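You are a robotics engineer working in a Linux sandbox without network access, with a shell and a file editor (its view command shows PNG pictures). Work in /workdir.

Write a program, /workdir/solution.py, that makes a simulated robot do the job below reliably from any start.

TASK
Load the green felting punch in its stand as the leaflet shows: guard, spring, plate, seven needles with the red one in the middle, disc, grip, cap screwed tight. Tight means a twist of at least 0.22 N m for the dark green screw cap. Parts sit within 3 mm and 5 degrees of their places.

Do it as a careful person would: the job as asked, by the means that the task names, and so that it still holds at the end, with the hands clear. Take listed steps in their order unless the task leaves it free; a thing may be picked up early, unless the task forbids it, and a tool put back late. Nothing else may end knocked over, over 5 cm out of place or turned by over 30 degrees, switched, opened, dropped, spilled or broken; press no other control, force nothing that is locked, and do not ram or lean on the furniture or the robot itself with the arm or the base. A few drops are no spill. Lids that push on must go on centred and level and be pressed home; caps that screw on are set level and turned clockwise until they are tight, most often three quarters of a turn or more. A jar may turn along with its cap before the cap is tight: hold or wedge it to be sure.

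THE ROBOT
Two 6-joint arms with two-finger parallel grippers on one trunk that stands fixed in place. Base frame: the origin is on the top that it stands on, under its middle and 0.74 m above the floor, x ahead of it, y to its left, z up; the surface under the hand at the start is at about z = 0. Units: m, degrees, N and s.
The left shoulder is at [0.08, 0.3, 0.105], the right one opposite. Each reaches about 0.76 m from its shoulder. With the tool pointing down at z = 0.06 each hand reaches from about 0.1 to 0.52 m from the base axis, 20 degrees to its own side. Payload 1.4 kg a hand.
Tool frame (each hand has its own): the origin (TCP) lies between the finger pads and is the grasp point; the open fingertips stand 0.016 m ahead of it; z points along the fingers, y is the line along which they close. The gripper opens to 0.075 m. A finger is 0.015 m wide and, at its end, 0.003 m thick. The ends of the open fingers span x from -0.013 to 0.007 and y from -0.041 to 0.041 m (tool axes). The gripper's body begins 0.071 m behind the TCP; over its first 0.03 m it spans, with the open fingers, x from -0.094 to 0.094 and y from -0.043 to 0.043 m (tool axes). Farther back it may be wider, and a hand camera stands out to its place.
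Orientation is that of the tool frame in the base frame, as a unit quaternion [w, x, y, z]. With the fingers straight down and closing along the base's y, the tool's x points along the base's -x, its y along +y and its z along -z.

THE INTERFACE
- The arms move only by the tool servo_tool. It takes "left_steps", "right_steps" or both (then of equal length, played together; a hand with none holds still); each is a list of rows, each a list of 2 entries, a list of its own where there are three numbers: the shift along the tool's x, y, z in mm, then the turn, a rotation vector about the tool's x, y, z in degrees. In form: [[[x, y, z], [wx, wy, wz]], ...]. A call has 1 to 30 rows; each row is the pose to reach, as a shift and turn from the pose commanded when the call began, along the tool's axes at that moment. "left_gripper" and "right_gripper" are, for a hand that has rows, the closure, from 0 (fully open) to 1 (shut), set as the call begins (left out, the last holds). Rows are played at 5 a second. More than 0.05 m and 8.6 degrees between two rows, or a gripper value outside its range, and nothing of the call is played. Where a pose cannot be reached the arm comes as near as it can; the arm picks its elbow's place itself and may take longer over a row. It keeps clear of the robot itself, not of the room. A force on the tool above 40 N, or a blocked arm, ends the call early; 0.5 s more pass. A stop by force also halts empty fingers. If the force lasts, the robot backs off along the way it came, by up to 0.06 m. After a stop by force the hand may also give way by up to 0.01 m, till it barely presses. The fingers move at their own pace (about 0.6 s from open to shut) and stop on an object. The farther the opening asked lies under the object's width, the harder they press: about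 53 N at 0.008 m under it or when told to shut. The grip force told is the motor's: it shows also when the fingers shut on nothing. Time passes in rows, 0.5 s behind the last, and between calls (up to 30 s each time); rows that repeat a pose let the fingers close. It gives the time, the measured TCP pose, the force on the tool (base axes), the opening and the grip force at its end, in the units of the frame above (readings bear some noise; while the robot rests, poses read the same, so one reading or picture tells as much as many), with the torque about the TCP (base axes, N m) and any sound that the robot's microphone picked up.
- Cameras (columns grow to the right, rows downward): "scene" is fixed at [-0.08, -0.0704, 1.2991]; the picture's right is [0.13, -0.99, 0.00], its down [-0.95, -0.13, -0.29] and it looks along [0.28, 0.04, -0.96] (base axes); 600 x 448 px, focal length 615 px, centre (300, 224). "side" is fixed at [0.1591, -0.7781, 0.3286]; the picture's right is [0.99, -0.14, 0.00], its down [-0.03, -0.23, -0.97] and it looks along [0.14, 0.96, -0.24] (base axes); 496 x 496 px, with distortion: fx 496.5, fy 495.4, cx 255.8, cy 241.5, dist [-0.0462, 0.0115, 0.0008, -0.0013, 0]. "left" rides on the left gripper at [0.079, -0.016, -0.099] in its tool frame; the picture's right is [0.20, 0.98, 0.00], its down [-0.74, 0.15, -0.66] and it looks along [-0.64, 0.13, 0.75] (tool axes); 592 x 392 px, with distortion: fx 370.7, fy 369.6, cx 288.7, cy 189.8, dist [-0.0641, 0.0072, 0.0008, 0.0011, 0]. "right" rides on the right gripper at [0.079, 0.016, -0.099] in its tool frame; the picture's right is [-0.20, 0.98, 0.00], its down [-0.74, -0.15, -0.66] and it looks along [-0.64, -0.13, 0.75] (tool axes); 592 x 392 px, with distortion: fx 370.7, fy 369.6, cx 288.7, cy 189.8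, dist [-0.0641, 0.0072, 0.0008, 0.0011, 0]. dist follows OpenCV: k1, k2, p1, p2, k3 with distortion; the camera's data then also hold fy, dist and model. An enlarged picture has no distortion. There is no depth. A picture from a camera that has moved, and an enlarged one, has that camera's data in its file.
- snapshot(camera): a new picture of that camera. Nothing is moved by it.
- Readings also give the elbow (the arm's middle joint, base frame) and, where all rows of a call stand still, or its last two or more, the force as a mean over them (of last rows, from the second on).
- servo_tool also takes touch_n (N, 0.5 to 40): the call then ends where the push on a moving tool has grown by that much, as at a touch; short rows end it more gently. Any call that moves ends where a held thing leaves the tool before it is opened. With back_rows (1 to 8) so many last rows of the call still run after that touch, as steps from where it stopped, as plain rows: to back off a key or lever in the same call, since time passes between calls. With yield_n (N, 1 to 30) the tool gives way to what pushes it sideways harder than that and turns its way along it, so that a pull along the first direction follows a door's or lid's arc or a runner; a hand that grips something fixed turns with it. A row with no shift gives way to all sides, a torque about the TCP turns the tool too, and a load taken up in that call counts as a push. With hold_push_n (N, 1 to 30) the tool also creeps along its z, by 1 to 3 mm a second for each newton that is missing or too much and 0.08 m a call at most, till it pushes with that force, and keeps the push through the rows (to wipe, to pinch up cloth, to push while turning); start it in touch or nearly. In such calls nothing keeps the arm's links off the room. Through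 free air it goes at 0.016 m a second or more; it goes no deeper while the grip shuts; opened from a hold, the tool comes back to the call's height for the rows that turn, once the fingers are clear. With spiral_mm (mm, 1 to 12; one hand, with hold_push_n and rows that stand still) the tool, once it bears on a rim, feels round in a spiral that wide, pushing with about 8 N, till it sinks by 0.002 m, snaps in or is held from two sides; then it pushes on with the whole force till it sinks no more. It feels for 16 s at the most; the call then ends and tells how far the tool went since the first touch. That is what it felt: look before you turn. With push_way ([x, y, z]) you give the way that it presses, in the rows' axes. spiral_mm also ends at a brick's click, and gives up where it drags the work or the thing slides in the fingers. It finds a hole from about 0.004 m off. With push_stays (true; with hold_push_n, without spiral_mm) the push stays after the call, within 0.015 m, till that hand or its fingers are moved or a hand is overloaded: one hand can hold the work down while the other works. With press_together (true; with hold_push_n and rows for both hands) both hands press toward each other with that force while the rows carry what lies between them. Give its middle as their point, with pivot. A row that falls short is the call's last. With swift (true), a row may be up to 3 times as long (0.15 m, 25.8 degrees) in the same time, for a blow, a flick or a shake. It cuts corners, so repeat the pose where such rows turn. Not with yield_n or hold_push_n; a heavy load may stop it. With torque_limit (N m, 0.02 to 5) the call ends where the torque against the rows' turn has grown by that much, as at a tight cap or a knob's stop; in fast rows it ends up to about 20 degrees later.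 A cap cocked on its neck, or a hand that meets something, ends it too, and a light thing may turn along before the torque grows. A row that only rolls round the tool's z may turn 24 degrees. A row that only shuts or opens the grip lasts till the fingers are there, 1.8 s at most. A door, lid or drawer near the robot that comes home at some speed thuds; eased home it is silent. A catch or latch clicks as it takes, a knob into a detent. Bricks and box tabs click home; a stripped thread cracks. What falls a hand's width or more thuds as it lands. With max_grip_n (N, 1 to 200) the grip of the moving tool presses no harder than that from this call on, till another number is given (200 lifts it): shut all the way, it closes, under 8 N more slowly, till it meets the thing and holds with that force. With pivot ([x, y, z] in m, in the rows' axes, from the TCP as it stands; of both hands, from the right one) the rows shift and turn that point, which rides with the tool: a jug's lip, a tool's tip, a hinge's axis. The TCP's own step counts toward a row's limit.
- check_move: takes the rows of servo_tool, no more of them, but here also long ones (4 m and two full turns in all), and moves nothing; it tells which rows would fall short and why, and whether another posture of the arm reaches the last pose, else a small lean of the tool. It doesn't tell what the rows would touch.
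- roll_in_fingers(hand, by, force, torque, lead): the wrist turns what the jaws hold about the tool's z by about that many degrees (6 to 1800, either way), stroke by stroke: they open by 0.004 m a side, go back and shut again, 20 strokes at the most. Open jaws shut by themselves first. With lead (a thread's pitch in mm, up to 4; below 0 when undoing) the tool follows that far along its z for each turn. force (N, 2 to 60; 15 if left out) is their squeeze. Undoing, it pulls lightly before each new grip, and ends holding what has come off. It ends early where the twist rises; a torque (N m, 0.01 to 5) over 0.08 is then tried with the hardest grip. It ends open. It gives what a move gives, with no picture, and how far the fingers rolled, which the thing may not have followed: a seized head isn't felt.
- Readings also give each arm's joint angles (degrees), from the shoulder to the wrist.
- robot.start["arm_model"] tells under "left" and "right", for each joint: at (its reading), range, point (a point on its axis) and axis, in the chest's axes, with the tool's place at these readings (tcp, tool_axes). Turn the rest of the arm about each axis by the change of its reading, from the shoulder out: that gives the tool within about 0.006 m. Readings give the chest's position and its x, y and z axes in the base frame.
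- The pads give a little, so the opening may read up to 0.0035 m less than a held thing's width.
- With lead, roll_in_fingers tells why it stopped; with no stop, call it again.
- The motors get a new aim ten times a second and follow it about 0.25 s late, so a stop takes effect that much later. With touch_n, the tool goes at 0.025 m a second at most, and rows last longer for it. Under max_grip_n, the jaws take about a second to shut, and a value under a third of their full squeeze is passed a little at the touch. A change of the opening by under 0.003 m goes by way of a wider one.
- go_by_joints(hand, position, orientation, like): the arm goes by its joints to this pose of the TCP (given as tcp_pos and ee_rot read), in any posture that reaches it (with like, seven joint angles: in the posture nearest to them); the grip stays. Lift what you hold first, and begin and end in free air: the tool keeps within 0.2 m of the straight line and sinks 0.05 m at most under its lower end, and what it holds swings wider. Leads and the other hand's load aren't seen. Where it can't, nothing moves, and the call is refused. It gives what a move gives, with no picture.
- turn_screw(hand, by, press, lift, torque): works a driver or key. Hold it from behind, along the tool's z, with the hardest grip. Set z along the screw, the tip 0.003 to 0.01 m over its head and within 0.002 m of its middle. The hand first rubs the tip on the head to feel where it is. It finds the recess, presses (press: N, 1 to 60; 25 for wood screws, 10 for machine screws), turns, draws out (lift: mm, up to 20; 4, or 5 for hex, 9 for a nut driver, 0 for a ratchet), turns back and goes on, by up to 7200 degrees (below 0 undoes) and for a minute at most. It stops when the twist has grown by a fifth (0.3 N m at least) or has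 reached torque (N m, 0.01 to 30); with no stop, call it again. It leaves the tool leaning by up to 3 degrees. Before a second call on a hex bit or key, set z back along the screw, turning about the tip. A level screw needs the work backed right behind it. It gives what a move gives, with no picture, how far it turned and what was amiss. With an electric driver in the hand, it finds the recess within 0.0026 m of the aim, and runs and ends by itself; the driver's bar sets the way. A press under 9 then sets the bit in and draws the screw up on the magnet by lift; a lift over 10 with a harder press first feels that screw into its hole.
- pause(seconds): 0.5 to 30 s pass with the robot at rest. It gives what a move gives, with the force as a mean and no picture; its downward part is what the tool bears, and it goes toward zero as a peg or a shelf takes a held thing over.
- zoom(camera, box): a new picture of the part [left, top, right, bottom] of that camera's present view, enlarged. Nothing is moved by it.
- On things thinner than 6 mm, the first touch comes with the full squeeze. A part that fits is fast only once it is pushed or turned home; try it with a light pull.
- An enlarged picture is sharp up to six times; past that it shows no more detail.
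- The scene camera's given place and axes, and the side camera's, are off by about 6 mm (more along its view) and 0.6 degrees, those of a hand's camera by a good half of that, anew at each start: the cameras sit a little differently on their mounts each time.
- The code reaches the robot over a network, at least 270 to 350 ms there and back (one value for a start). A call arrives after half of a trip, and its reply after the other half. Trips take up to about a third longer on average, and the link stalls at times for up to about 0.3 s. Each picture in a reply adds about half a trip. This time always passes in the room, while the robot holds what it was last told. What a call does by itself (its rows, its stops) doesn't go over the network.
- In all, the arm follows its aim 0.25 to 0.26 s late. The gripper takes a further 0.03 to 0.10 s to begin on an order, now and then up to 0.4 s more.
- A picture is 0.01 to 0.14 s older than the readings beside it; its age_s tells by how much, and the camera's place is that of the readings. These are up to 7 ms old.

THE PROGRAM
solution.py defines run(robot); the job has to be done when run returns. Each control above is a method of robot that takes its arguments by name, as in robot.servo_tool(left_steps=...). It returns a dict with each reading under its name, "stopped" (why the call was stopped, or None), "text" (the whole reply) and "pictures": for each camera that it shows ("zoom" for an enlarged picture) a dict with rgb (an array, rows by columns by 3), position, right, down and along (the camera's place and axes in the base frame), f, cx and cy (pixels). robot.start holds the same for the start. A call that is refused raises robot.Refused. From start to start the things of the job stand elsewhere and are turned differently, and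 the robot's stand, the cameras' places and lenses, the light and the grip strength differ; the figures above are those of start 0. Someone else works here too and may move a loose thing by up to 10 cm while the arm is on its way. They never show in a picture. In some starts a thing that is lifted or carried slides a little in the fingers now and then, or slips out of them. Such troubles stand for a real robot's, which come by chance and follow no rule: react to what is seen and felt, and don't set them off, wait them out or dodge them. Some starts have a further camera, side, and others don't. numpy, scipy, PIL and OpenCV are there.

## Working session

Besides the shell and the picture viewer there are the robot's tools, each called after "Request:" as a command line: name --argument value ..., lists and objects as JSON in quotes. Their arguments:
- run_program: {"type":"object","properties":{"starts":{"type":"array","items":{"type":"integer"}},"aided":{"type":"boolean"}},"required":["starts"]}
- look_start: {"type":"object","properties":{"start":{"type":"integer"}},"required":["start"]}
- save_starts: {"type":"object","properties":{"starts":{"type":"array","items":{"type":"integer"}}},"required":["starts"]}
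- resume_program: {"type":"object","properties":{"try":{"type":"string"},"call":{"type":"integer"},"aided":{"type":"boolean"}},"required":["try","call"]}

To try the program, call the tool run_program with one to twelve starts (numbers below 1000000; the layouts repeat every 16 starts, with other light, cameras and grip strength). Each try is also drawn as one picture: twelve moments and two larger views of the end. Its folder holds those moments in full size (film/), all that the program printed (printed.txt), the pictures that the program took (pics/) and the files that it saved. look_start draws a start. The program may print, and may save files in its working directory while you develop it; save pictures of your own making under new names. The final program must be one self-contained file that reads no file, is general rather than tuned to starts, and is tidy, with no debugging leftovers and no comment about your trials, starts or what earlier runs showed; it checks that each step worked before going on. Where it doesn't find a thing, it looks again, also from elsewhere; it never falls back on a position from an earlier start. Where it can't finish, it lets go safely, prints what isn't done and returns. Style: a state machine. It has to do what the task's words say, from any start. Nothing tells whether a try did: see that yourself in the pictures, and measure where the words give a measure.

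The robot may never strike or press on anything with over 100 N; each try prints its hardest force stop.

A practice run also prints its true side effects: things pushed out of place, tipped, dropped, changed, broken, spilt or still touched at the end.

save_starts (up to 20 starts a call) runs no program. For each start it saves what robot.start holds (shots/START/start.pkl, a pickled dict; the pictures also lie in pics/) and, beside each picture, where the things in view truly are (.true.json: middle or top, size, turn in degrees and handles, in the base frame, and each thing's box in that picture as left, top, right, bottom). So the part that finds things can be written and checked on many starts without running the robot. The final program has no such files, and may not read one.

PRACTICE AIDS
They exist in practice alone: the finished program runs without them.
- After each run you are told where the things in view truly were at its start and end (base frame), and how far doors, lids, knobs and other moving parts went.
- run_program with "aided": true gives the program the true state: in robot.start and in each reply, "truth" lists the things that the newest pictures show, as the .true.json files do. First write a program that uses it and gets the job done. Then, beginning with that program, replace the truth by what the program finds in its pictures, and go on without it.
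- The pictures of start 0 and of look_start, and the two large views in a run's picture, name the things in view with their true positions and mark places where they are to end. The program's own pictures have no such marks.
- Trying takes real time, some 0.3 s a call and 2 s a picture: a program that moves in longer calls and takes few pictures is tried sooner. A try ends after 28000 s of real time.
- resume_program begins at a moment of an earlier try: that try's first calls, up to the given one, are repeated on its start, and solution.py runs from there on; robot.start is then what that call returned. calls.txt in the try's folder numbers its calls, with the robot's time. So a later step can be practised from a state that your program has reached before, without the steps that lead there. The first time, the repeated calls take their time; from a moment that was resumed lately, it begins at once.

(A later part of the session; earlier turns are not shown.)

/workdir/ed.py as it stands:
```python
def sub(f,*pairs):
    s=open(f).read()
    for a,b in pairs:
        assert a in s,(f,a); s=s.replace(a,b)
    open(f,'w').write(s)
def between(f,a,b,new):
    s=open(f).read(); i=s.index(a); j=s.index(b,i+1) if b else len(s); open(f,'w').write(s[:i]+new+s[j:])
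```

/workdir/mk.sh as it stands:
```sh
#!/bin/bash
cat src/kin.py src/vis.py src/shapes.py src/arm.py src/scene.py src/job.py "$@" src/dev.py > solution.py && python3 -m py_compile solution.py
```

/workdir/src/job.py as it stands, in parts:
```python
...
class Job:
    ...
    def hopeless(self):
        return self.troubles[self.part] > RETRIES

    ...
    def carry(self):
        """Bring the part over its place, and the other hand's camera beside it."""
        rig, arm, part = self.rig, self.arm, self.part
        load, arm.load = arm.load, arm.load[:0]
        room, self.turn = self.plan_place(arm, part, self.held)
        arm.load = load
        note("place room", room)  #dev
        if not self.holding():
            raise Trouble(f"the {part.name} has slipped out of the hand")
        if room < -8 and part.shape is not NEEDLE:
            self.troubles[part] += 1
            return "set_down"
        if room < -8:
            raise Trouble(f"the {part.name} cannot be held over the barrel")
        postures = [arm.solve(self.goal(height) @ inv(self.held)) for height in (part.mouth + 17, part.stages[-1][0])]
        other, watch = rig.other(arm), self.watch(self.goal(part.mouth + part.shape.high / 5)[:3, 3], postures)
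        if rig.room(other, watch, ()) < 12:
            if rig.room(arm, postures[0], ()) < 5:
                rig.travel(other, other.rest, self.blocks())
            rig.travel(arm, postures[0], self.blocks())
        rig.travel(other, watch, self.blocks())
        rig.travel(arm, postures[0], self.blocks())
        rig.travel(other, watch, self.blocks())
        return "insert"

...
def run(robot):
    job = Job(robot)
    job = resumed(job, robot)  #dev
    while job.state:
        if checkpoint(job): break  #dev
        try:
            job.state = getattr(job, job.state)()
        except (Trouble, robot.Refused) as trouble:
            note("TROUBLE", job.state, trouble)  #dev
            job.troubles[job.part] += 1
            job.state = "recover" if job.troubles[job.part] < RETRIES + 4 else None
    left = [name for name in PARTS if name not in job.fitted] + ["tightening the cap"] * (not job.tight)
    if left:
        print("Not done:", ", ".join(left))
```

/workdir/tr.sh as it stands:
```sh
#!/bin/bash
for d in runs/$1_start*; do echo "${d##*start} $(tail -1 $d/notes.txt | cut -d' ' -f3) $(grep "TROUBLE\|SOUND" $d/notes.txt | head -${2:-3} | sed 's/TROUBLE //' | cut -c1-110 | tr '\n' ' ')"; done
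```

Request:
run_program --starts '[44,45,46,47,48,49,50,52,56,57,58,59]' --aided true

```text
start 44: the program crashed; ended at 504 s after 356 calls; force stops 0; side effects: none; picture: runs/017_start44/film.png
truly, at the start (base frame, m): clear guard tube middle [0.133, 0.03, 0.018], turned -136.0 degrees; guard spring middle [0.218, 0.035, 0.012], turned -109.0 degrees; white needle plate middle [0.222, 0.232, 0.013], turned 106.0 degrees; red topped needle middle [0.329, 0.117, 0.047], turned -1.0 degrees; yellow topped needle middle [0.331, 0.237, 0.047], turned -1.0 degrees; yellow topped needle middle [0.331, 0.207, 0.047], turned -1.0 degrees; yellow topped needle middle [0.33, 0.177, 0.047], turned -1.0 degrees; yellow topped needle middle [0.329, 0.147, 0.047], turned -1.0 degrees; black pressure disc middle [0.262, -0.237, 0.007], turned 169.0 degrees; orange grip ring middle [0.135, -0.069, 0.01], turned -108.0 degrees; dark green screw cap middle [0.179, -0.156, 0.022], turned -77.0 degrees; beech needle rack middle [0.327, 0.147, 0.023], turned -91.0 degrees; folded teal t-shirt middle [0.293, -0.424, 0.03], turned -89.0 degrees; folded teal t-shirt middle [0.299, -0.419, 0.01], turned -91.0 degrees; mended teal t-shirt middle [0.549, -0.417, 0.033], its own corners (two of the hem, then the upper outer ends) [[0.451, -0.443, 0.002], [0.542, -0.455, 0.002], [0.622, -0.484, 0.003], [0.508, -0.348, 0.003]], the middle of its top edge [0.651, -0.383, 0.009], 22% lying open; green punch barrel middle [0.265, -0.08, 0.07], turned -90.0 degrees
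truly, at the end (base frame, m): clear guard tube middle [0.264, -0.08, 0.038], turned -119.0 degrees; guard spring middle [0.264, -0.08, 0.067], turned -120.0 degrees; white needle plate middle [0.264, -0.079, 0.093], turned 30.0 degrees; red topped needle middle [0.265, -0.081, 0.062], turned -60.0 degrees; yellow topped needle middle [0.272, -0.086, 0.063], turned -60.0 degrees; yellow topped needle middle [0.32, 0.239, 0.047], turned 0.0 degrees; yellow topped needle middle [0.32, 0.21, 0.047], turned 1.0 degrees; yellow topped needle middle [0.321, 0.183, 0.048], turned 64.0 degrees; yellow topped needle middle [0.265, -0.072, 0.062], turned -61.0 degrees; orange grip ring middle [0.135, -0.069, 0.01], turned -108.0 degrees; dark green screw cap middle [0.179, -0.156, 0.022], turned -77.0 degrees; beech needle rack middle [0.318, 0.15, 0.023], turned -90.0 degrees; green punch barrel middle [0.265, -0.08, 0.07], turned -90.0 degrees; punch leaflet middle [0.539, 0.01, 0.133], turned -111.0 degrees; folded teal t-shirt middle [0.293, -0.424, 0.03], turned -89.0 degrees; folded teal t-shirt middle [0.299, -0.419, 0.01], turned -91.0 degrees
Traceback (most recent call last):
  File "solution.py", line 1963, in run
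    try: _run(Recorder(robot))
         ~~~~^^^^^^^^^^^^^^^^^
  File "solution.py", line 1892, in run
    if checkpoint(job): break  #dev
       ~~~~~~~~~~^^^^^
  File "solution.py", line 1934, in checkpoint
    pickle.dump(dict(job=_plain(job), arm=job.arm and job.arm.side, arms=[_plain(a) for a in job.rig.arms], n=DEV['n']), open(f"state/{DEV['n']}.pkl", 'wb'))
    ~~~~~~~~~~~^^^^^^^^^^^^^^^^^^^^^^^^^^^^^^^^^^^^^^^^^^^^^^^^^^^^^^^^^^^^^^^^^^^^^^^^^^^^^^^^^^^^^^^^^^^^^^^^^^^^^^^^^^^^^^^^^^^^^^^^^^^^^^^^^^^^^^^^^^^^^^
_pickle.PicklingError: Can't pickle <class '<run_path>.Part'>: import of module '<run_path>' failed

start 45: the program ran to its end; ended at 1121 s after 762 calls; force stops 0; side effects: none; picture: runs/017_start45/film.png
truly, at the start (base frame, m): clear guard tube middle [0.236, 0.228, 0.018], turned 90.0 degrees; guard spring middle [0.213, 0.16, 0.012], turned -118.0 degrees; white needle plate middle [0.004, 0.114, 0.013], turned -178.0 degrees; red topped needle middle [0.334, 0.071, 0.047], turned 1.0 degrees; yellow topped needle middle [0.334, 0.041, 0.047], turned 1.0 degrees; black pressure disc middle [0.079, -0.075, 0.007], turned 102.0 degrees; orange grip ring middle [0.207, -0.154, 0.01], turned -76.0 degrees; dark green screw cap middle [0.316, -0.192, 0.022], turned -158.0 degrees; mended teal t-shirt middle [0.499, -0.367, 0.033], its own corners (two of the hem, then the upper outer ends) [[0.401, -0.393, 0.002], [0.492, -0.405, 0.002], [0.572, -0.434, 0.003], [0.458, -0.298, 0.003]], the middle of its top edge [0.601, -0.333, 0.009], 22% lying open; punch leaflet middle [0.501, 0.105, 0.133], turned -88.0 degrees; beech needle rack middle [0.331, 0.101, 0.023], turned -89.0 degrees; folded teal t-shirt middle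 [0.243, -0.374, 0.03], turned -89.0 degrees; folded teal t-shirt middle [0.249, -0.369, 0.01], turned -91.0 degrees; green punch barrel middle [0.215, -0.03, 0.07], turned -90.0 degrees
truly, at the end (base frame, m): clear guard tube middle [0.214, -0.03, 0.038], turned 37.0 degrees; guard spring middle [0.215, -0.03, 0.067], turned 125.0 degrees; white needle plate middle [0.215, -0.029, 0.093], turned -152.0 degrees; red topped needle middle [0.216, -0.031, 0.062], turned -67.0 degrees; yellow topped needle middle [0.216, -0.023, 0.062], turned -70.0 degrees; black pressure disc middle [0.215, -0.029, 0.109], turned 67.0 degrees; orange grip ring middle [0.214, -0.03, 0.07], turned -56.0 degrees; dark green screw cap middle [0.215, -0.03, 0.102], turned -125.0 degrees; folded teal t-shirt middle [0.243, -0.374, 0.03], turned -89.0 degrees; folded teal t-shirt middle [0.249, -0.369, 0.01], turned -91.0 degrees; mended teal t-shirt middle [0.499, -0.367, 0.033], its own corners (two of the hem, then the upper outer ends) [[0.401, -0.393, 0.002], [0.492, -0.405, 0.002], [0.572, -0.434, 0.003], [0.458, -0.298, 0.003]], the middle of its top edge [0.601, -0.333, 0.009], 22% lying open; beech needle rack middle [0.333, 0.101, 0.023], turned -89.0 degrees; punch leaflet middle [0.501, 0.105, 0.133], turned -88.0 degrees

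start 46: the program crashed; ended at 176 s after 128 calls; force stops 0; side effects: gp spring is still touched; picture: runs/017_start46/film.png
truly, at the start (base frame, m): clear guard tube middle [0.125, -0.159, 0.018], turned -71.0 degrees; guard spring middle [0.165, 0.071, 0.012], turned -88.0 degrees; white needle plate middle [0.106, 0.087, 0.013], turned -65.0 degrees; yellow topped needle middle [0.343, 0.209, 0.047], turned -7.0 degrees; yellow topped needle middle [0.339, 0.179, 0.047], turned -7.0 degrees; black pressure disc middle [0.347, -0.195, 0.007], turned -6.0 degrees; orange grip ring middle [0.208, -0.185, 0.01], turned 58.0 degrees; dark green screw cap middle [0.144, -0.056, 0.022], turned 112.0 degrees; folded teal t-shirt middle [0.293, -0.424, 0.03], turned -89.0 degrees; folded teal t-shirt middle [0.299, -0.419, 0.01], turned -91.0 degrees; mended teal t-shirt middle [0.549, -0.417, 0.033], its own corners (two of the hem, then the upper outer ends) [[0.451, -0.443, 0.002], [0.542, -0.455, 0.002], [0.622, -0.484, 0.003], [0.508, -0.348, 0.003]], the middle of its top edge [0.651, -0.383, 0.009], 22% lying open; beech needle rack middle [0.329, 0.12, 0.023], turned -97.0 degrees; punch leaflet middle [0.49, 0.072, 0.133], turned -91.0 degrees; green punch barrel middle [0.265, -0.08, 0.07], turned -90.0 degrees
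truly, at the end (base frame, m): clear guard tube middle [0.265, -0.081, 0.038], turned -58.0 degrees; guard spring middle [0.268, -0.083, 0.126], turned -89.0 degrees; white needle plate middle [0.106, 0.087, 0.013], turned -65.0 degrees; yellow topped needle middle [0.324, 0.06, 0.047], turned -7.0 degrees; yellow topped needle middle [0.32, 0.031, 0.047], turned -7.0 degrees; yellow topped needle middle [0.343, 0.209, 0.047], turned -7.0 degrees; yellow topped needle middle [0.339, 0.179, 0.047], turned -7.0 degrees; yellow topped needle middle [0.335, 0.15, 0.047], turned -7.0 degrees; black pressure disc middle [0.347, -0.195, 0.007], turned -6.0 degrees; orange grip ring middle [0.208, -0.185, 0.01], turned 58.0 degrees; dark green screw cap middle [0.144, -0.056, 0.022], turned 112.0 degrees; green punch barrel middle [0.265, -0.08, 0.07], turned -90.0 degrees; beech needle rack middle [0.329, 0.12, 0.023], turned -97.0 degrees; punch leaflet middle [0.49, 0.072, 0.133], turned -91.0 degrees; folded teal t-shirt middle [0.293, -0.424, 0.03], turned -89.0 degrees; folded teal t-shirt middle [0.299, -0.419, 0.01], turned -91.0 degrees
Traceback (most recent call last):
  File "solution.py", line 1963, in run
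    try: _run(Recorder(robot))
         ~~~~^^^^^^^^^^^^^^^^^
  File "solution.py", line 1892, in run
    if checkpoint(job): break  #dev
       ~~~~~~~~~~^^^^^
  File "solution.py", line 1934, in checkpoint
    pickle.dump(dict(job=_plain(job), arm=job.arm and job.arm.side, arms=[_plain(a) for a in job.rig.arms], n=DEV['n']), open(f"state/{DEV['n']}.pkl", 'wb'))
    ~~~~~~~~~~~^^^^^^^^^^^^^^^^^^^^^^^^^^^^^^^^^^^^^^^^^^^^^^^^^^^^^^^^^^^^^^^^^^^^^^^^^^^^^^^^^^^^^^^^^^^^^^^^^^^^^^^^^^^^^^^^^^^^^^^^^^^^^^^^^^^^^^^^^^^^^^
_pickle.PicklingError: Can't pickle <class '<run_path>.Part'>: import of module '<run_path>' failed

start 47: the program crashed; ended at 382 s after 285 calls; force stops 0; side effects: gp needle1 is still touched; picture: runs/017_start47/film.png
truly, at the start (base frame, m): clear guard tube middle [0.232, 0.155, 0.018], turned 91.0 degrees; guard spring middle [0.241, 0.059, 0.012], turned -105.0 degrees; white needle plate middle [0.301, 0.255, 0.013], turned 123.0 degrees; red topped needle middle [0.373, 0.06, 0.047], turned 17.0 degrees; yellow topped needle middle [0.381, 0.031, 0.047], turned 17.0 degrees; yellow topped needle middle [0.39, 0.002, 0.047], turned 17.0 degrees; yellow topped needle middle [0.338, 0.175, 0.047], turned 17.0 degrees; yellow topped needle middle [0.347, 0.146, 0.047], turned 17.0 degrees; yellow topped needle middle [0.355, 0.117, 0.047], turned 17.0 degrees; yellow topped needle middle [0.364, 0.089, 0.047], turned 17.0 degrees; black pressure disc middle [0.141, -0.16, 0.007], turned 1.0 degrees; orange grip ring middle [0.376, -0.166, 0.01], turned 60.0 degrees; dark green screw cap middle [0.162, -0.067, 0.022], turned 57.0 degrees; folded teal t-shirt middle [0.293, -0.424, 0.03], turned -89.0 degrees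; folded teal t-shirt middle [0.299, -0.419, 0.01], turned -91.0 degrees; mended teal t-shirt middle [0.549, -0.417, 0.033], its own corners (two of the hem, then the upper outer ends) [[0.451, -0.443, 0.002], [0.542, -0.455, 0.002], [0.622, -0.484, 0.003], [0.508, -0.348, 0.003]], the middle of its top edge [0.651, -0.383, 0.009], 22% lying open
truly, at the end (base frame, m): clear guard tube middle [0.265, -0.079, 0.038], turned 66.0 degrees; guard spring middle [0.264, -0.079, 0.067], turned -128.0 degrees; white needle plate middle [0.264, -0.079, 0.093], turned 89.0 degrees; red topped needle middle [0.265, -0.082, 0.062], turned -63.0 degrees; yellow topped needle middle [0.273, -0.073, 0.16], turned 46.0 degrees; yellow topped needle middle [0.273, -0.082, 0.062], turned 46.0 degrees; yellow topped needle middle [0.337, 0.174, 0.048], turned 17.0 degrees; yellow topped needle middle [0.346, 0.146, 0.048], turned 17.0 degrees; yellow topped needle middle [0.355, 0.117, 0.048], turned 17.0 degrees; yellow topped needle middle [0.364, 0.088, 0.048], turned 17.0 degrees; black pressure disc middle [0.141, -0.16, 0.007], turned 1.0 degrees; orange grip ring middle [0.376, -0.166, 0.01], turned 60.0 degrees; dark green screw cap middle [0.162, -0.067, 0.022], turned 57.0 degrees; green punch barrel middle [0.265, -0.08, 0.07], turned -90.0 degrees; beech needle rack middle [0.363, 0.088, 0.023], turned -73.0 degrees; punch leaflet middle [0.54, -0.068, 0.133], turned -88.0 degrees
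Traceback (most recent call last):
  File "solution.py", line 1963, in run
    try: _run(Recorder(robot))
         ~~~~^^^^^^^^^^^^^^^^^
  File "solution.py", line 1892, in run
    if checkpoint(job): break  #dev
       ~~~~~~~~~~^^^^^
  File "solution.py", line 1934, in checkpoint
    pickle.dump(dict(job=_plain(job), arm=job.arm and job.arm.side, arms=[_plain(a) for a in job.rig.arms], n=DEV['n']), open(f"state/{DEV['n']}.pkl", 'wb'))
    ~~~~~~~~~~~^^^^^^^^^^^^^^^^^^^^^^^^^^^^^^^^^^^^^^^^^^^^^^^^^^^^^^^^^^^^^^^^^^^^^^^^^^^^^^^^^^^^^^^^^^^^^^^^^^^^^^^^^^^^^^^^^^^^^^^^^^^^^^^^^^^^^^^^^^^^^^
_pickle.PicklingError: Can't pickle <class '<run_path>.Part'>: import of module '<run_path>' failed

start 48: the program crashed; ended at 537 s after 394 calls; force stops 0; side effects: none; picture: runs/017_start48/film.png
truly, at the start (base frame, m): clear guard tube middle [0.395, 0.05, 0.018], turned -106.0 degrees; guard spring middle [0.127, 0.062, 0.012], turned -66.0 degrees; white needle plate middle [0.171, 0.214, 0.013], turned -75.0 degrees; yellow topped needle middle [0.313, 0.026, 0.047], turned -4.0 degrees; black pressure disc middle [0.386, -0.07, 0.007], turned 136.0 degrees; orange grip ring middle [0.265, -0.167, 0.01], turned -101.0 degrees; dark green screw cap middle [0.318, -0.26, 0.022], turned -25.0 degrees; folded teal t-shirt middle [0.293, -0.424, 0.03], turned -89.0 degrees; folded teal t-shirt middle [0.299, -0.419, 0.01], turned -91.0 degrees; beech needle rack middle [0.318, 0.116, 0.023], turned -94.0 degrees; mended teal t-shirt middle [0.549, -0.417, 0.033], its own corners (two of the hem, then the upper outer ends) [[0.451, -0.443, 0.002], [0.542, -0.455, 0.002], [0.622, -0.484, 0.003], [0.508, -0.348, 0.003]], the middle of its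 top edge [0.651, -0.383, 0.009], 22% lying open; green punch barrel middle [0.265, -0.08, 0.07], turned -90.0 degrees; punch leaflet middle [0.575, -0.021, 0.133], turned -78.0 degrees
truly, at the end (base frame, m): clear guard tube middle [0.265, -0.08, 0.038], turned -133.0 degrees; guard spring middle [0.264, -0.079, 0.067], turned -52.0 degrees; white needle plate middle [0.264, -0.079, 0.093], turned -150.0 degrees; red topped needle middle [0.265, -0.082, 0.062], turned -63.0 degrees; yellow topped needle middle [0.273, -0.077, 0.062], turned -52.0 degrees; yellow topped needle middle [0.273, -0.086, 0.062], turned -62.0 degrees; yellow topped needle middle [0.257, -0.077, 0.063], turned -59.0 degrees; yellow topped needle middle [0.265, -0.073, 0.063], turned -62.0 degrees; yellow topped needle middle [0.324, 0.146, 0.048], turned -4.0 degrees; yellow topped needle middle [0.323, 0.116, 0.047], turned -4.0 degrees; black pressure disc middle [0.386, -0.07, 0.007], turned 136.0 degrees; orange grip ring middle [0.265, -0.167, 0.01], turned -101.0 degrees; dark green screw cap middle [0.318, -0.26, 0.022], turned -25.0 degrees; green punch barrel middle [0.265, -0.08, 0.07], turned -90.0 degrees; beech needle rack middle [0.32, 0.116, 0.023], turned -94.0 degrees; punch leaflet middle [0.575, -0.021, 0.133], turned -78.0 degrees
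Traceback (most recent call last):
  File "solution.py", line 1963, in run
    try: _run(Recorder(robot))
         ~~~~^^^^^^^^^^^^^^^^^
  File "solution.py", line 1892, in run
    if checkpoint(job): break  #dev
       ~~~~~~~~~~^^^^^
  File "solution.py", line 1934, in checkpoint
    pickle.dump(dict(job=_plain(job), arm=job.arm and job.arm.side, arms=[_plain(a) for a in job.rig.arms], n=DEV['n']), open(f"state/{DEV['n']}.pkl", 'wb'))
    ~~~~~~~~~~~^^^^^^^^^^^^^^^^^^^^^^^^^^^^^^^^^^^^^^^^^^^^^^^^^^^^^^^^^^^^^^^^^^^^^^^^^^^^^^^^^^^^^^^^^^^^^^^^^^^^^^^^^^^^^^^^^^^^^^^^^^^^^^^^^^^^^^^^^^^^^^
_pickle.PicklingError: Can't pickle <class '<run_path>.Part'>: import of module '<run_path>' failed

start 49: the program crashed; ended at 326 s after 224 calls; force stops 0; side effects: none; picture: runs/017_start49/film.png
truly, at the start (base frame, m): clear guard tube middle [0.138, -0.154, 0.018], turned -65.0 degrees; guard spring middle [0.267, 0.175, 0.012], turned -53.0 degrees; white needle plate middle [0.204, 0.316, 0.013], turned -54.0 degrees; red topped needle middle [0.393, 0.207, 0.047], turned 11.0 degrees; yellow topped needle middle [0.399, 0.178, 0.047], turned 11.0 degrees; yellow topped needle middle [0.371, 0.325, 0.047], turned 11.0 degrees; yellow topped needle middle [0.376, 0.296, 0.047], turned 11.0 degrees; yellow topped needle middle [0.382, 0.266, 0.047], turned 11.0 degrees; yellow topped needle middle [0.388, 0.237, 0.047], turned 11.0 degrees; black pressure disc middle [0.286, -0.114, 0.007], turned -72.0 degrees; orange grip ring middle [0.37, -0.115, 0.01], turned -105.0 degrees; dark green screw cap middle [0.133, 0.028, 0.022], turned 114.0 degrees; beech needle rack middle [0.385, 0.236, 0.023], turned -79.0 degrees; folded teal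 t-shirt middle [0.293, -0.324, 0.03], turned -89.0 degrees; folded teal t-shirt middle [0.299, -0.319, 0.01], turned -91.0 degrees; mended teal t-shirt middle [0.549, -0.317, 0.033], its own corners (two of the hem, then the upper outer ends) [[0.451, -0.343, 0.002], [0.542, -0.355, 0.002], [0.622, -0.384, 0.003], [0.508, -0.248, 0.003]], the middle of its top edge [0.651, -0.283, 0.009], 22% lying open
truly, at the end (base frame, m): clear guard tube middle [0.266, 0.02, 0.038], turned 3.0 degrees; guard spring middle [0.265, 0.02, 0.067], turned -80.0 degrees; white needle plate middle [0.264, 0.021, 0.093], turned -152.0 degrees; red topped needle middle [0.266, 0.019, 0.062], turned -49.0 degrees; yellow topped needle middle [0.399, 0.178, 0.047], turned 11.0 degrees; yellow topped needle middle [0.371, 0.325, 0.047], turned 11.0 degrees; yellow topped needle middle [0.377, 0.296, 0.047], turned 11.0 degrees; yellow topped needle middle [0.382, 0.266, 0.047], turned 11.0 degrees; yellow topped needle middle [0.388, 0.237, 0.047], turned 11.0 degrees; black pressure disc middle [0.286, -0.114, 0.007], turned -72.0 degrees; orange grip ring middle [0.37, -0.115, 0.01], turned -105.0 degrees; dark green screw cap middle [0.133, 0.028, 0.022], turned 114.0 degrees; green punch barrel middle [0.265, 0.02, 0.07], turned -90.0 degrees; beech needle rack middle [0.386, 0.236, 0.023], turned -79.0 degrees; punch leaflet middle [0.555, 0.101, 0.133], turned -92.0 degrees; folded teal t-shirt middle [0.293, -0.324, 0.03], turned -89.0 degrees
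Traceback (most recent call last):
  File "solution.py", line 1963, in run
    try: _run(Recorder(robot))
         ~~~~^^^^^^^^^^^^^^^^^
  File "solution.py", line 1892, in run
    if checkpoint(job): break  #dev
       ~~~~~~~~~~^^^^^
  File "solution.py", line 1934, in checkpoint
    pickle.dump(dict(job=_plain(job), arm=job.arm and job.arm.side, arms=[_plain(a) for a in job.rig.arms], n=DEV['n']), open(f"state/{DEV['n']}.pkl", 'wb'))
    ~~~~~~~~~~~^^^^^^^^^^^^^^^^^^^^^^^^^^^^^^^^^^^^^^^^^^^^^^^^^^^^^^^^^^^^^^^^^^^^^^^^^^^^^^^^^^^^^^^^^^^^^^^^^^^^^^^^^^^^^^^^^^^^^^^^^^^^^^^^^^^^^^^^^^^^^^
_pickle.PicklingError: Can't pickle <class '<run_path>.Part'>: import of module '<run_path>' failed

start 50: the program crashed; ended at 325 s after 223 calls; force stops 0; side effects: none; picture: runs/017_start50/film.png
truly, at the start (base frame, m): clear guard tube middle [0.068, 0.125, 0.018], turned 61.0 degrees; guard spring middle [0.165, 0.087, 0.012], turned -122.0 degrees; white needle plate middle [0.237, 0.305, 0.013], turned 40.0 degrees; yellow topped needle middle [0.347, 0.057, 0.047], turned 9.0 degrees; black pressure disc middle [0.172, -0.013, 0.007], turned 178.0 degrees; orange grip ring middle [0.193, -0.204, 0.01], turned -86.0 degrees; dark green screw cap middle [0.374, -0.064, 0.022], turned 128.0 degrees; folded teal t-shirt middle [0.293, -0.424, 0.03], turned -89.0 degrees; folded teal t-shirt middle [0.299, -0.419, 0.01], turned -91.0 degrees; beech needle rack middle [0.336, 0.116, 0.023], turned -81.0 degrees; mended teal t-shirt middle [0.549, -0.417, 0.033], its own corners (two of the hem, then the upper outer ends) [[0.451, -0.443, 0.002], [0.542, -0.455, 0.002], [0.622, -0.484, 0.003], [0.508, -0.348, 0.003]], the middle of its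 top edge [0.651, -0.383, 0.009], 22% lying open; green punch barrel middle [0.265, -0.08, 0.07], turned -90.0 degrees; punch leaflet middle [0.547, 0.057, 0.133], turned -83.0 degrees
truly, at the end (base frame, m): clear guard tube middle [0.265, -0.08, 0.038], turned 57.0 degrees; white needle plate middle [0.265, -0.079, 0.093], turned -31.0 degrees; yellow topped needle middle [0.331, 0.044, 0.048], turned 26.0 degrees; yellow topped needle middle [0.343, 0.02, 0.048], turned 117.0 degrees; yellow topped needle middle [0.281, 0.153, 0.048], turned 27.0 degrees; yellow topped needle middle [0.294, 0.126, 0.048], turned 27.0 degrees; yellow topped needle middle [0.306, 0.099, 0.048], turned 26.0 degrees; black pressure disc middle [0.172, -0.013, 0.007], turned 178.0 degrees; orange grip ring middle [0.193, -0.204, 0.01], turned -86.0 degrees; dark green screw cap middle [0.374, -0.064, 0.022], turned 128.0 degrees; beech needle rack middle [0.305, 0.098, 0.023], turned -65.0 degrees; green punch barrel middle [0.265, -0.08, 0.07], turned -90.0 degrees; punch leaflet middle [0.547, 0.057, 0.133], turned -83.0 degrees
Traceback (most recent call last):
  File "solution.py", line 1963, in run
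    try: _run(Recorder(robot))
         ~~~~^^^^^^^^^^^^^^^^^
  File "solution.py", line 1892, in run
    if checkpoint(job): break  #dev
       ~~~~~~~~~~^^^^^
  File "solution.py", line 1934, in checkpoint
    pickle.dump(dict(job=_plain(job), arm=job.arm and job.arm.side, arms=[_plain(a) for a in job.rig.arms], n=DEV['n']), open(f"state/{DEV['n']}.pkl", 'wb'))
    ~~~~~~~~~~~^^^^^^^^^^^^^^^^^^^^^^^^^^^^^^^^^^^^^^^^^^^^^^^^^^^^^^^^^^^^^^^^^^^^^^^^^^^^^^^^^^^^^^^^^^^^^^^^^^^^^^^^^^^^^^^^^^^^^^^^^^^^^^^^^^^^^^^^^^^^^^
_pickle.PicklingError: Can't pickle <class '<run_path>.Part'>: import of module '<run_path>' failed

start 52: the program crashed; ended at 214 s after 149 calls; force stops 0; side effects: none; picture: runs/017_start52/film.png
truly, at the start (base frame, m): clear guard tube middle [0.357, 0.227, 0.018], turned 75.0 degrees; guard spring middle [0.132, -0.011, 0.012], turned -98.0 degrees; white needle plate middle [0.177, 0.168, 0.013], turned -130.0 degrees; yellow topped needle middle [0.387, -0.038, 0.047], turned 25.0 degrees; yellow topped needle middle [0.325, 0.098, 0.047], turned 25.0 degrees; yellow topped needle middle [0.337, 0.071, 0.047], turned 25.0 degrees; yellow topped needle middle [0.35, 0.044, 0.047], turned 25.0 degrees; black pressure disc middle [0.166, -0.194, 0.007], turned 81.0 degrees; orange grip ring middle [0.391, -0.289, 0.01], turned 47.0 degrees; dark green screw cap middle [0.376, -0.118, 0.022], turned 74.0 degrees; green punch barrel middle [0.265, -0.13, 0.07], turned -90.0 degrees; folded teal t-shirt middle [0.293, -0.474, 0.03], turned -89.0 degrees; folded teal t-shirt middle [0.299, -0.469, 0.01], turned -91.0 degrees; mended teal t-shirt middle [0.549, -0.467, 0.033], its own corners (two of the hem, then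 the upper outer ends) [[0.451, -0.493, 0.002], [0.542, -0.505, 0.002], [0.622, -0.534, 0.003], [0.508, -0.398, 0.003]], the middle of its top edge [0.651, -0.433, 0.009], 22% lying open; punch leaflet middle [0.571, -0.102, 0.133], turned -88.0 degrees; beech needle rack middle [0.348, 0.043, 0.023], turned -65.0 degrees
truly, at the end (base frame, m): clear guard tube middle [0.264, -0.129, 0.038], turned 22.0 degrees; guard spring middle [0.265, -0.128, 0.067], turned -129.0 degrees; white needle plate middle [0.243, 0.228, 0.013], turned -121.0 degrees; red topped needle middle [0.362, 0.017, 0.047], turned 25.0 degrees; yellow topped needle middle [0.387, -0.038, 0.047], turned 25.0 degrees; yellow topped needle middle [0.312, 0.126, 0.047], turned 25.0 degrees; yellow topped needle middle [0.325, 0.098, 0.047], turned 25.0 degrees; yellow topped needle middle [0.337, 0.071, 0.047], turned 25.0 degrees; yellow topped needle middle [0.35, 0.044, 0.047], turned 25.0 degrees; black pressure disc middle [0.166, -0.194, 0.007], turned 81.0 degrees; orange grip ring middle [0.391, -0.289, 0.01], turned 47.0 degrees; dark green screw cap middle [0.376, -0.118, 0.022], turned 74.0 degrees; green punch barrel middle [0.265, -0.13, 0.07], turned -90.0 degrees; beech needle rack middle [0.348, 0.043, 0.023], turned -65.0 degrees; punch leaflet middle [0.571, -0.102, 0.133], turned -88.0 degrees; folded teal t-shirt middle [0.293, -0.474, 0.03], turned -89.0 degrees
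Traceback (most recent call last):
  File "solution.py", line 1963, in run
    try: _run(Recorder(robot))
         ~~~~^^^^^^^^^^^^^^^^^
  File "solution.py", line 1892, in run
    if checkpoint(job): break  #dev
       ~~~~~~~~~~^^^^^
  File "solution.py", line 1934, in checkpoint
    pickle.dump(dict(job=_plain(job), arm=job.arm and job.arm.side, arms=[_plain(a) for a in job.rig.arms], n=DEV['n']), open(f"state/{DEV['n']}.pkl", 'wb'))
    ~~~~~~~~~~~^^^^^^^^^^^^^^^^^^^^^^^^^^^^^^^^^^^^^^^^^^^^^^^^^^^^^^^^^^^^^^^^^^^^^^^^^^^^^^^^^^^^^^^^^^^^^^^^^^^^^^^^^^^^^^^^^^^^^^^^^^^^^^^^^^^^^^^^^^^^^^
_pickle.PicklingError: Can't pickle <class '<run_path>.Part'>: import of module '<run_path>' failed

start 56: the program crashed; ended at 241 s after 167 calls; force stops 0; side effects: none; picture: runs/017_start56/film.png
truly, at the start (base frame, m): clear guard tube middle [0.158, -0.126, 0.018], turned 1.0 degrees; guard spring middle [0.245, 0.095, 0.012], turned 167.0 degrees; white needle plate middle [0.181, 0.246, 0.013], turned 12.0 degrees; yellow topped needle middle [0.404, 0.234, 0.047], turned -21.0 degrees; yellow topped needle middle [0.393, 0.206, 0.047], turned -21.0 degrees; yellow topped needle middle [0.382, 0.178, 0.047], turned -21.0 degrees; black pressure disc middle [0.383, -0.007, 0.007], turned -50.0 degrees; orange grip ring middle [0.389, -0.122, 0.01], turned -158.0 degrees; dark green screw cap middle [0.194, -0.02, 0.022], turned -178.0 degrees; beech needle rack middle [0.369, 0.151, 0.023], turned -111.0 degrees; folded teal t-shirt middle [0.293, -0.424, 0.03], turned -89.0 degrees; folded teal t-shirt middle [0.299, -0.419, 0.01], turned -91.0 degrees; mended teal t-shirt middle [0.549, -0.417, 0.033], its own corners (two of the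 hem, then the upper outer ends) [[0.451, -0.443, 0.002], [0.542, -0.455, 0.002], [0.622, -0.484, 0.003], [0.508, -0.348, 0.003]], the middle of its top edge [0.651, -0.383, 0.009], 22% lying open; green punch barrel middle [0.265, -0.08, 0.07], turned -90.0 degrees; punch leaflet middle [0.566, 0.003, 0.133], turned -88.0 degrees
truly, at the end (base frame, m): clear guard tube middle [0.265, -0.08, 0.038], turned 3.0 degrees; guard spring middle [0.265, -0.079, 0.067], turned 160.0 degrees; white needle plate middle [0.181, 0.246, 0.013], turned 12.0 degrees; yellow topped needle middle [0.404, 0.234, 0.047], turned -21.0 degrees; yellow topped needle middle [0.393, 0.206, 0.047], turned -21.0 degrees; yellow topped needle middle [0.382, 0.178, 0.047], turned -21.0 degrees; black pressure disc middle [0.383, -0.007, 0.007], turned -50.0 degrees; orange grip ring middle [0.389, -0.122, 0.01], turned -158.0 degrees; dark green screw cap middle [0.194, -0.02, 0.022], turned -178.0 degrees; beech needle rack middle [0.369, 0.151, 0.023], turned -111.0 degrees; green punch barrel middle [0.265, -0.08, 0.07], turned -90.0 degrees
Traceback (most recent call last):
  File "solution.py", line 1963, in run
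    try: _run(Recorder(robot))
         ~~~~^^^^^^^^^^^^^^^^^
  File "solution.py", line 1892, in run
    if checkpoint(job): break  #dev
       ~~~~~~~~~~^^^^^
  File "solution.py", line 1934, in checkpoint
    pickle.dump(dict(job=_plain(job), arm=job.arm and job.arm.side, arms=[_plain(a) for a in job.rig.arms], n=DEV['n']), open(f"state/{DEV['n']}.pkl", 'wb'))
    ~~~~~~~~~~~^^^^^^^^^^^^^^^^^^^^^^^^^^^^^^^^^^^^^^^^^^^^^^^^^^^^^^^^^^^^^^^^^^^^^^^^^^^^^^^^^^^^^^^^^^^^^^^^^^^^^^^^^^^^^^^^^^^^^^^^^^^^^^^^^^^^^^^^^^^^^^
_pickle.PicklingError: Can't pickle <class '<run_path>.Part'>: import of module '<run_path>' failed

start 57: the program ran to its end; ended at 1110 s after 732 calls; force stops 0; side effects: none; picture: runs/017_start57/film.png
truly, at the start (base frame, m): clear guard tube middle [0.357, 0.163, 0.018], turned 157.0 degrees; guard spring middle [0.157, 0.13, 0.012], turned -52.0 degrees; white needle plate middle [0.237, 0.362, 0.013], turned -84.0 degrees; red topped needle middle [0.282, 0.135, 0.047], turned 0.0 degrees; yellow topped needle middle [0.282, 0.105, 0.047], turned 0.0 degrees; yellow topped needle middle [0.282, 0.075, 0.047], turned 0.0 degrees; yellow topped needle middle [0.282, 0.255, 0.047], turned 0.0 degrees; yellow topped needle middle [0.282, 0.225, 0.047], turned 0.0 degrees; yellow topped needle middle [0.282, 0.195, 0.047], turned 0.0 degrees; yellow topped needle middle [0.282, 0.165, 0.047], turned 0.0 degrees; black pressure disc middle [0.306, -0.184, 0.007], turned -81.0 degrees; orange grip ring middle [0.174, -0.19, 0.01], turned -111.0 degrees; dark green screw cap middle [0.28, -0.116, 0.022], turned -123.0 degrees; mended teal t-shirt middle [0.499, -0.367, 0.033], its own corners (two of the hem,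 then the upper outer ends) [[0.401, -0.393, 0.002], [0.492, -0.405, 0.002], [0.572, -0.434, 0.003], [0.458, -0.298, 0.003]], the middle of its top edge [0.601, -0.333, 0.009], 22% lying open; folded teal t-shirt middle [0.243, -0.374, 0.03], turned -89.0 degrees; beech needle rack middle [0.28, 0.165, 0.023], turned -90.0 degrees
truly, at the end (base frame, m): clear guard tube middle [0.214, -0.03, 0.038], turned 116.0 degrees; guard spring middle [0.214, -0.03, 0.067], turned -33.0 degrees; white needle plate middle [0.215, -0.03, 0.093], turned 147.0 degrees; red topped needle middle [0.216, -0.032, 0.062], turned -73.0 degrees; yellow topped needle middle [0.223, -0.037, 0.062], turned -76.0 degrees; yellow topped needle middle [0.216, -0.041, 0.062], turned -70.0 degrees; yellow topped needle middle [0.208, -0.036, 0.062], turned -73.0 degrees; yellow topped needle middle [0.208, -0.028, 0.062], turned -79.0 degrees; yellow topped needle middle [0.214, -0.023, 0.062], turned -114.0 degrees; yellow topped needle middle [0.223, -0.028, 0.062], turned -74.0 degrees; black pressure disc middle [0.214, -0.029, 0.109], turned -67.0 degrees; orange grip ring middle [0.214, -0.03, 0.07], turned -74.0 degrees; dark green screw cap middle [0.215, -0.03, 0.102], turned -114.0 degrees; folded teal t-shirt middle [0.243, -0.374, 0.03], turned -89.0 degrees; folded teal t-shirt middle [0.249, -0.369, 0.01], turned -91.0 degrees; mended teal t-shirt middle [0.499, -0.367, 0.033], its own corners (two of the hem, then the upper outer ends) [[0.401, -0.393, 0.002], [0.492, -0.405, 0.002], [0.572, -0.434, 0.003], [0.458, -0.298, 0.003]], the middle of its top edge [0.601, -0.333, 0.009], 22% lying open

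start 58: the program crashed; ended at 235 s after 151 calls; force stops 0; side effects: none; picture: runs/017_start58/film.png
truly, at the start (base frame, m): clear guard tube middle [0.01, 0.112, 0.018], turned -144.0 degrees; guard spring middle [0.134, 0.027, 0.012], turned -120.0 degrees; white needle plate middle [0.165, 0.226, 0.013], turned 70.0 degrees; yellow topped needle middle [0.313, -0.056, 0.047], turned 3.0 degrees; yellow topped needle middle [0.314, -0.086, 0.047], turned 3.0 degrees; yellow topped needle middle [0.308, 0.034, 0.047], turned 3.0 degrees; yellow topped needle middle [0.309, 0.004, 0.047], turned 3.0 degrees; black pressure disc middle [0.138, -0.303, 0.007], turned 100.0 degrees; orange grip ring middle [0.322, -0.242, 0.01], turned -22.0 degrees; dark green screw cap middle [0.138, -0.119, 0.022], turned 116.0 degrees; mended teal t-shirt middle [0.499, -0.467, 0.033], its own corners (two of the hem, then the upper outer ends) [[0.401, -0.493, 0.002], [0.492, -0.505, 0.002], [0.572, -0.534, 0.003], [0.458, -0.398, 0.003]], the middle of its top edge [0.601, -0.433, 0.009], 22% lying open; green punch barrel middle [0.215, -0.13, 0.07], turned -90.0 degrees; folded teal t-shirt middle [0.243, -0.474, 0.03], turned -89.0 degrees; folded teal t-shirt middle [0.249, -0.469, 0.01], turned -91.0 degrees; punch leaflet middle [0.498, -0.008, 0.133], turned -81.0 degrees; beech needle rack middle [0.307, 0.004, 0.023], turned -87.0 degrees
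truly, at the end (base frame, m): clear guard tube middle [0.215, -0.13, 0.038], turned -112.0 degrees; guard spring middle [0.215, -0.13, 0.067], turned -103.0 degrees; white needle plate middle [0.165, 0.226, 0.013], turned 70.0 degrees; red topped needle middle [0.311, -0.026, 0.047], turned 3.0 degrees; yellow topped needle middle [0.313, -0.056, 0.047], turned 3.0 degrees; yellow topped needle middle [0.314, -0.086, 0.047], turned 3.0 degrees; yellow topped needle middle [0.305, 0.094, 0.047], turned 3.0 degrees; yellow topped needle middle [0.306, 0.064, 0.047], turned 3.0 degrees; yellow topped needle middle [0.308, 0.034, 0.047], turned 3.0 degrees; yellow topped needle middle [0.309, 0.004, 0.047], turned 3.0 degrees; black pressure disc middle [0.138, -0.303, 0.007], turned 100.0 degrees; orange grip ring middle [0.322, -0.242, 0.01], turned -22.0 degrees; dark green screw cap middle [0.138, -0.119, 0.022], turned 116.0 degrees; green punch barrel middle [0.215, -0.13, 0.07], turned -90.0 degrees; beech needle rack middle [0.307, 0.004, 0.023], turned -87.0 degrees; folded teal t-shirt middle [0.243, -0.474, 0.03], turned -89.0 degrees
Traceback (most recent call last):
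  File "solution.py", line 1963, in run
    try: _run(Recorder(robot))
         ~~~~^^^^^^^^^^^^^^^^^
  File "solution.py", line 1892, in run
    if checkpoint(job): break  #dev
       ~~~~~~~~~~^^^^^
  File "solution.py", line 1934, in checkpoint
    pickle.dump(dict(job=_plain(job), arm=job.arm and job.arm.side, arms=[_plain(a) for a in job.rig.arms], n=DEV['n']), open(f"state/{DEV['n']}.pkl", 'wb'))
    ~~~~~~~~~~~^^^^^^^^^^^^^^^^^^^^^^^^^^^^^^^^^^^^^^^^^^^^^^^^^^^^^^^^^^^^^^^^^^^^^^^^^^^^^^^^^^^^^^^^^^^^^^^^^^^^^^^^^^^^^^^^^^^^^^^^^^^^^^^^^^^^^^^^^^^^^^
_pickle.PicklingError: Can't pickle <class '<run_path>.Part'>: import of module '<run_path>' failed

start 59: the program crashed; ended at 788 s after 566 calls; force stops 0; side effects: none; picture: runs/017_start59/film.png
truly, at the start (base frame, m): clear guard tube middle [0.1, -0.047, 0.018], turned -145.0 degrees; guard spring middle [0.225, 0.115, 0.012], turned -113.0 degrees; white needle plate middle [0.196, 0.28, 0.013], turned 77.0 degrees; yellow topped needle middle [0.365, 0.03, 0.047], turned 13.0 degrees; black pressure disc middle [0.308, -0.24, 0.007], turned -166.0 degrees; orange grip ring middle [0.35, -0.139, 0.01], turned 70.0 degrees; dark green screw cap middle [0.146, -0.22, 0.022], turned 93.0 degrees; folded teal t-shirt middle [0.293, -0.424, 0.03], turned -89.0 degrees; folded teal t-shirt middle [0.299, -0.419, 0.01], turned -91.0 degrees; beech needle rack middle [0.343, 0.118, 0.023], turned -77.0 degrees; mended teal t-shirt middle [0.549, -0.417, 0.033], its own corners (two of the hem, then the upper outer ends) [[0.451, -0.443, 0.002], [0.542, -0.455, 0.002], [0.622, -0.484, 0.003], [0.508, -0.348, 0.003]], the middle of its top edge [0.651, -0.383, 0.009], 22% lying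 open; green punch barrel middle [0.265, -0.08, 0.07], turned -90.0 degrees; punch leaflet middle [0.561, 0.023, 0.133], turned -95.0 degrees
truly, at the end (base frame, m): clear guard tube middle [0.264, -0.08, 0.038], turned 178.0 degrees; guard spring middle [0.264, -0.079, 0.067], turned -121.0 degrees; white needle plate middle [0.264, -0.079, 0.093], turned -30.0 degrees; yellow topped needle middle [0.266, -0.086, 0.062], turned 47.0 degrees; black pressure disc middle [0.264, -0.079, 0.109], turned -130.0 degrees; orange grip ring middle [0.264, -0.079, 0.07], turned 86.0 degrees; dark green screw cap middle [0.146, -0.22, 0.022], turned 93.0 degrees; green punch barrel middle [0.265, -0.08, 0.07], turned -90.0 degrees; folded teal t-shirt middle [0.293, -0.424, 0.03], turned -89.0 degrees; folded teal t-shirt middle [0.299, -0.419, 0.01], turned -91.0 degrees; mended teal t-shirt middle [0.549, -0.417, 0.033], its own corners (two of the hem, then the upper outer ends) [[0.451, -0.443, 0.002], [0.542, -0.455, 0.002], [0.622, -0.484, 0.003], [0.508, -0.348, 0.003]], the middle of its top edge [0.651, -0.383, 0.009], 22% lying open; beech needle rack middle [0.344, 0.118, 0.023], turned -77.0 degrees
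Traceback (most recent call last):
  File "solution.py", line 1963, in run
    try: _run(Recorder(robot))
         ~~~~^^^^^^^^^^^^^^^^^
  File "solution.py", line 1892, in run
    if checkpoint(job): break  #dev
       ~~~~~~~~~~^^^^^
  File "solution.py", line 1934, in checkpoint
    pickle.dump(dict(job=_plain(job), arm=job.arm and job.arm.side, arms=[_plain(a) for a in job.rig.arms], n=DEV['n']), open(f"state/{DEV['n']}.pkl", 'wb'))
    ~~~~~~~~~~~^^^^^^^^^^^^^^^^^^^^^^^^^^^^^^^^^^^^^^^^^^^^^^^^^^^^^^^^^^^^^^^^^^^^^^^^^^^^^^^^^^^^^^^^^^^^^^^^^^^^^^^^^^^^^^^^^^^^^^^^^^^^^^^^^^^^^^^^^^^^^^
_pickle.PicklingError: Can't pickle <class '<run_path>.Part'>: import of module '<run_path>' failed
```

```bash
cd /workdir && python3 - <<'E'
from ed import *
sub('src/job.py',("self.troubles[self.part]","self.troubles[len(self.fitted)]"),("self.troubles[part]","self.troubles[len(self.fitted)]"),("job.troubles[job.part]","job.troubles[len(job.fitted)]"))
E
./tr.sh 017; cat n.sh
```

```text
44 737.11 [356] draw the rack has come up with the needle 
45 2303.96 
46 230.76 [128] insert a pose is beyond the left arm's reach 
47 522.05 [285] insert the needle 2 is not seen in the hand 
48 784.17 [394] draw the rack does not hold the needle 5 
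49 458.15 [224] retake the jaws have not got hold of the red needle 
50 438.81 [223] draw the rack has come up with the needle 
52 303.94 [149] pick the plate is not where it was 
56 325.44 [167] pick the plate is not where it was 
57 2078.2 
58 330.08 [151] pick the left arm was stopped: out of reach 
59 1030.62 [566] pick the fingers do not get down to the cap 
#!/bin/bash
# n.sh run from to [pattern to drop]
awk -v a=$2 -v b=$3 '{n=substr($1,2,length($1)-2)+0; if(n>=a&&n<=b)print}' runs/$1/notes.txt | grep -v "${4:-trim\|register\|choose}" | sed -E 's/ +/ /g; s/\[ /[/g; s/ \]/]/g' | cut -c1-${5:-170}
```

```bash
cd /workdir && ./n.sh 017_start44 335 360; echo; ./n.sh 017_start50 195 225; ls runs/017_start44/dbg | tail -4; ls runs/017_start50/dbg | tail -5
```

```text
[335] lowered [-0.35 0.38 69.68] [4.8 -7. 4.3]
[337] measure needle 3 foot [-0.64 0.37 70.] tilt [0.03 -0.07] change [0.06 -0.08 -0.] [0.78 0.62] 1.0 TRUE [-1. 0.] t0 z[0.07, 0.149]
[339] STATE check needle 3 t 478.0
[341] paint [0.55 0.52] []
[341] placed needle 3 [0. 0. 23.] 0.0 0.0 TRUE [0. -1.] t2 z[0.023, 0.102]
[341] STATE draw needle 4 t 478.0
[341] grasp plan needle 4 1.06 left (-20, 25, 0)
[347] rack left [0.05 0.46 -2.81] 0.02 0.0 0.79
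[347] needle 4 [-0.02 -0.09 70.75] 0.2 0.72
[350] at grasp [0.39 -0.2 0.59] [-0.25 0.27 0.96]
[351] gripped 1.0
[353] rack left [-2.69 1.61 10.44] 0.04 0.0 0.47
[353] after lift [-2.72 1.15 13.26] 1.0
[356] TROUBLE draw the rack has come up with the needle
[356] STATE recover needle 4 t 504.1
[356] real 737.11 cpu 36.96

[196] measure red needle foot [0.49 0.18 104.09] tilt [-0.16 -0.24] change [-0.12 0.16 0.5] [0.68 0.72] 0.9 TRUE [1. -2.] t1 z[0.104, 0.183]
[197] lowered [0.39 0.54 89.93] [4.3 -7.7 4.5]
[199] measure red needle foot [0.41 -0.4 89.96] tilt [-0.09 -0.44] change [-0.06 0.08 0.] [0.71 0.73] 0.9 TRUE [1. -1.] t1 z[0.09, 0.169]
[200] lowered [0.19 -0.12 68.85] [5.4 -7.9 3.3]
[202] measure red needle foot [-0.08 -0.02 68.84] tilt [-0.03 -0.54] change [-0.06 0.08 0.] [0.75 0.7] 0.9 TRUE [1. -1.] t1 z[0.069, 0.148]
[204] STATE check red needle t 293.6
[206] paint [0.49 0.38] []
[206] placed red needle [0. 0. 23.] 0.0 0.0 TRUE [1. -2.] t2 z[0.023, 0.102]
[206] STATE draw needle 1 t 293.6
[206] grasp plan needle 1 2.05 right (40, 20, 0)
[215] rack right [-1.31 -4.4 -1.28] 0.44 0.01 0.77
[215] needle 0 [-0. 0. 70.5] 0.01 0.78
[217] at grasp [0.16 0.42 0.4] [-0.23 0.34 -0.04]
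[218] gripped 1.2
[220] rack right [1.35 0.5 5.45] 1.05 0.0 0.28
[223] TROUBLE draw the rack has come up with the needle
[223] STATE recover needle 1 t 324.4
[223] real 438.81 cpu 29.21
0341_placed_needle_3.jpg
0347_rack.jpg
0347_see_needle.jpg
0353_rack.jpg
0202_measure_red_needle.jpg
0206_placed_red_needle.jpg
0215_rack.jpg
0215_see_needle.jpg
0220_rack.jpg
```

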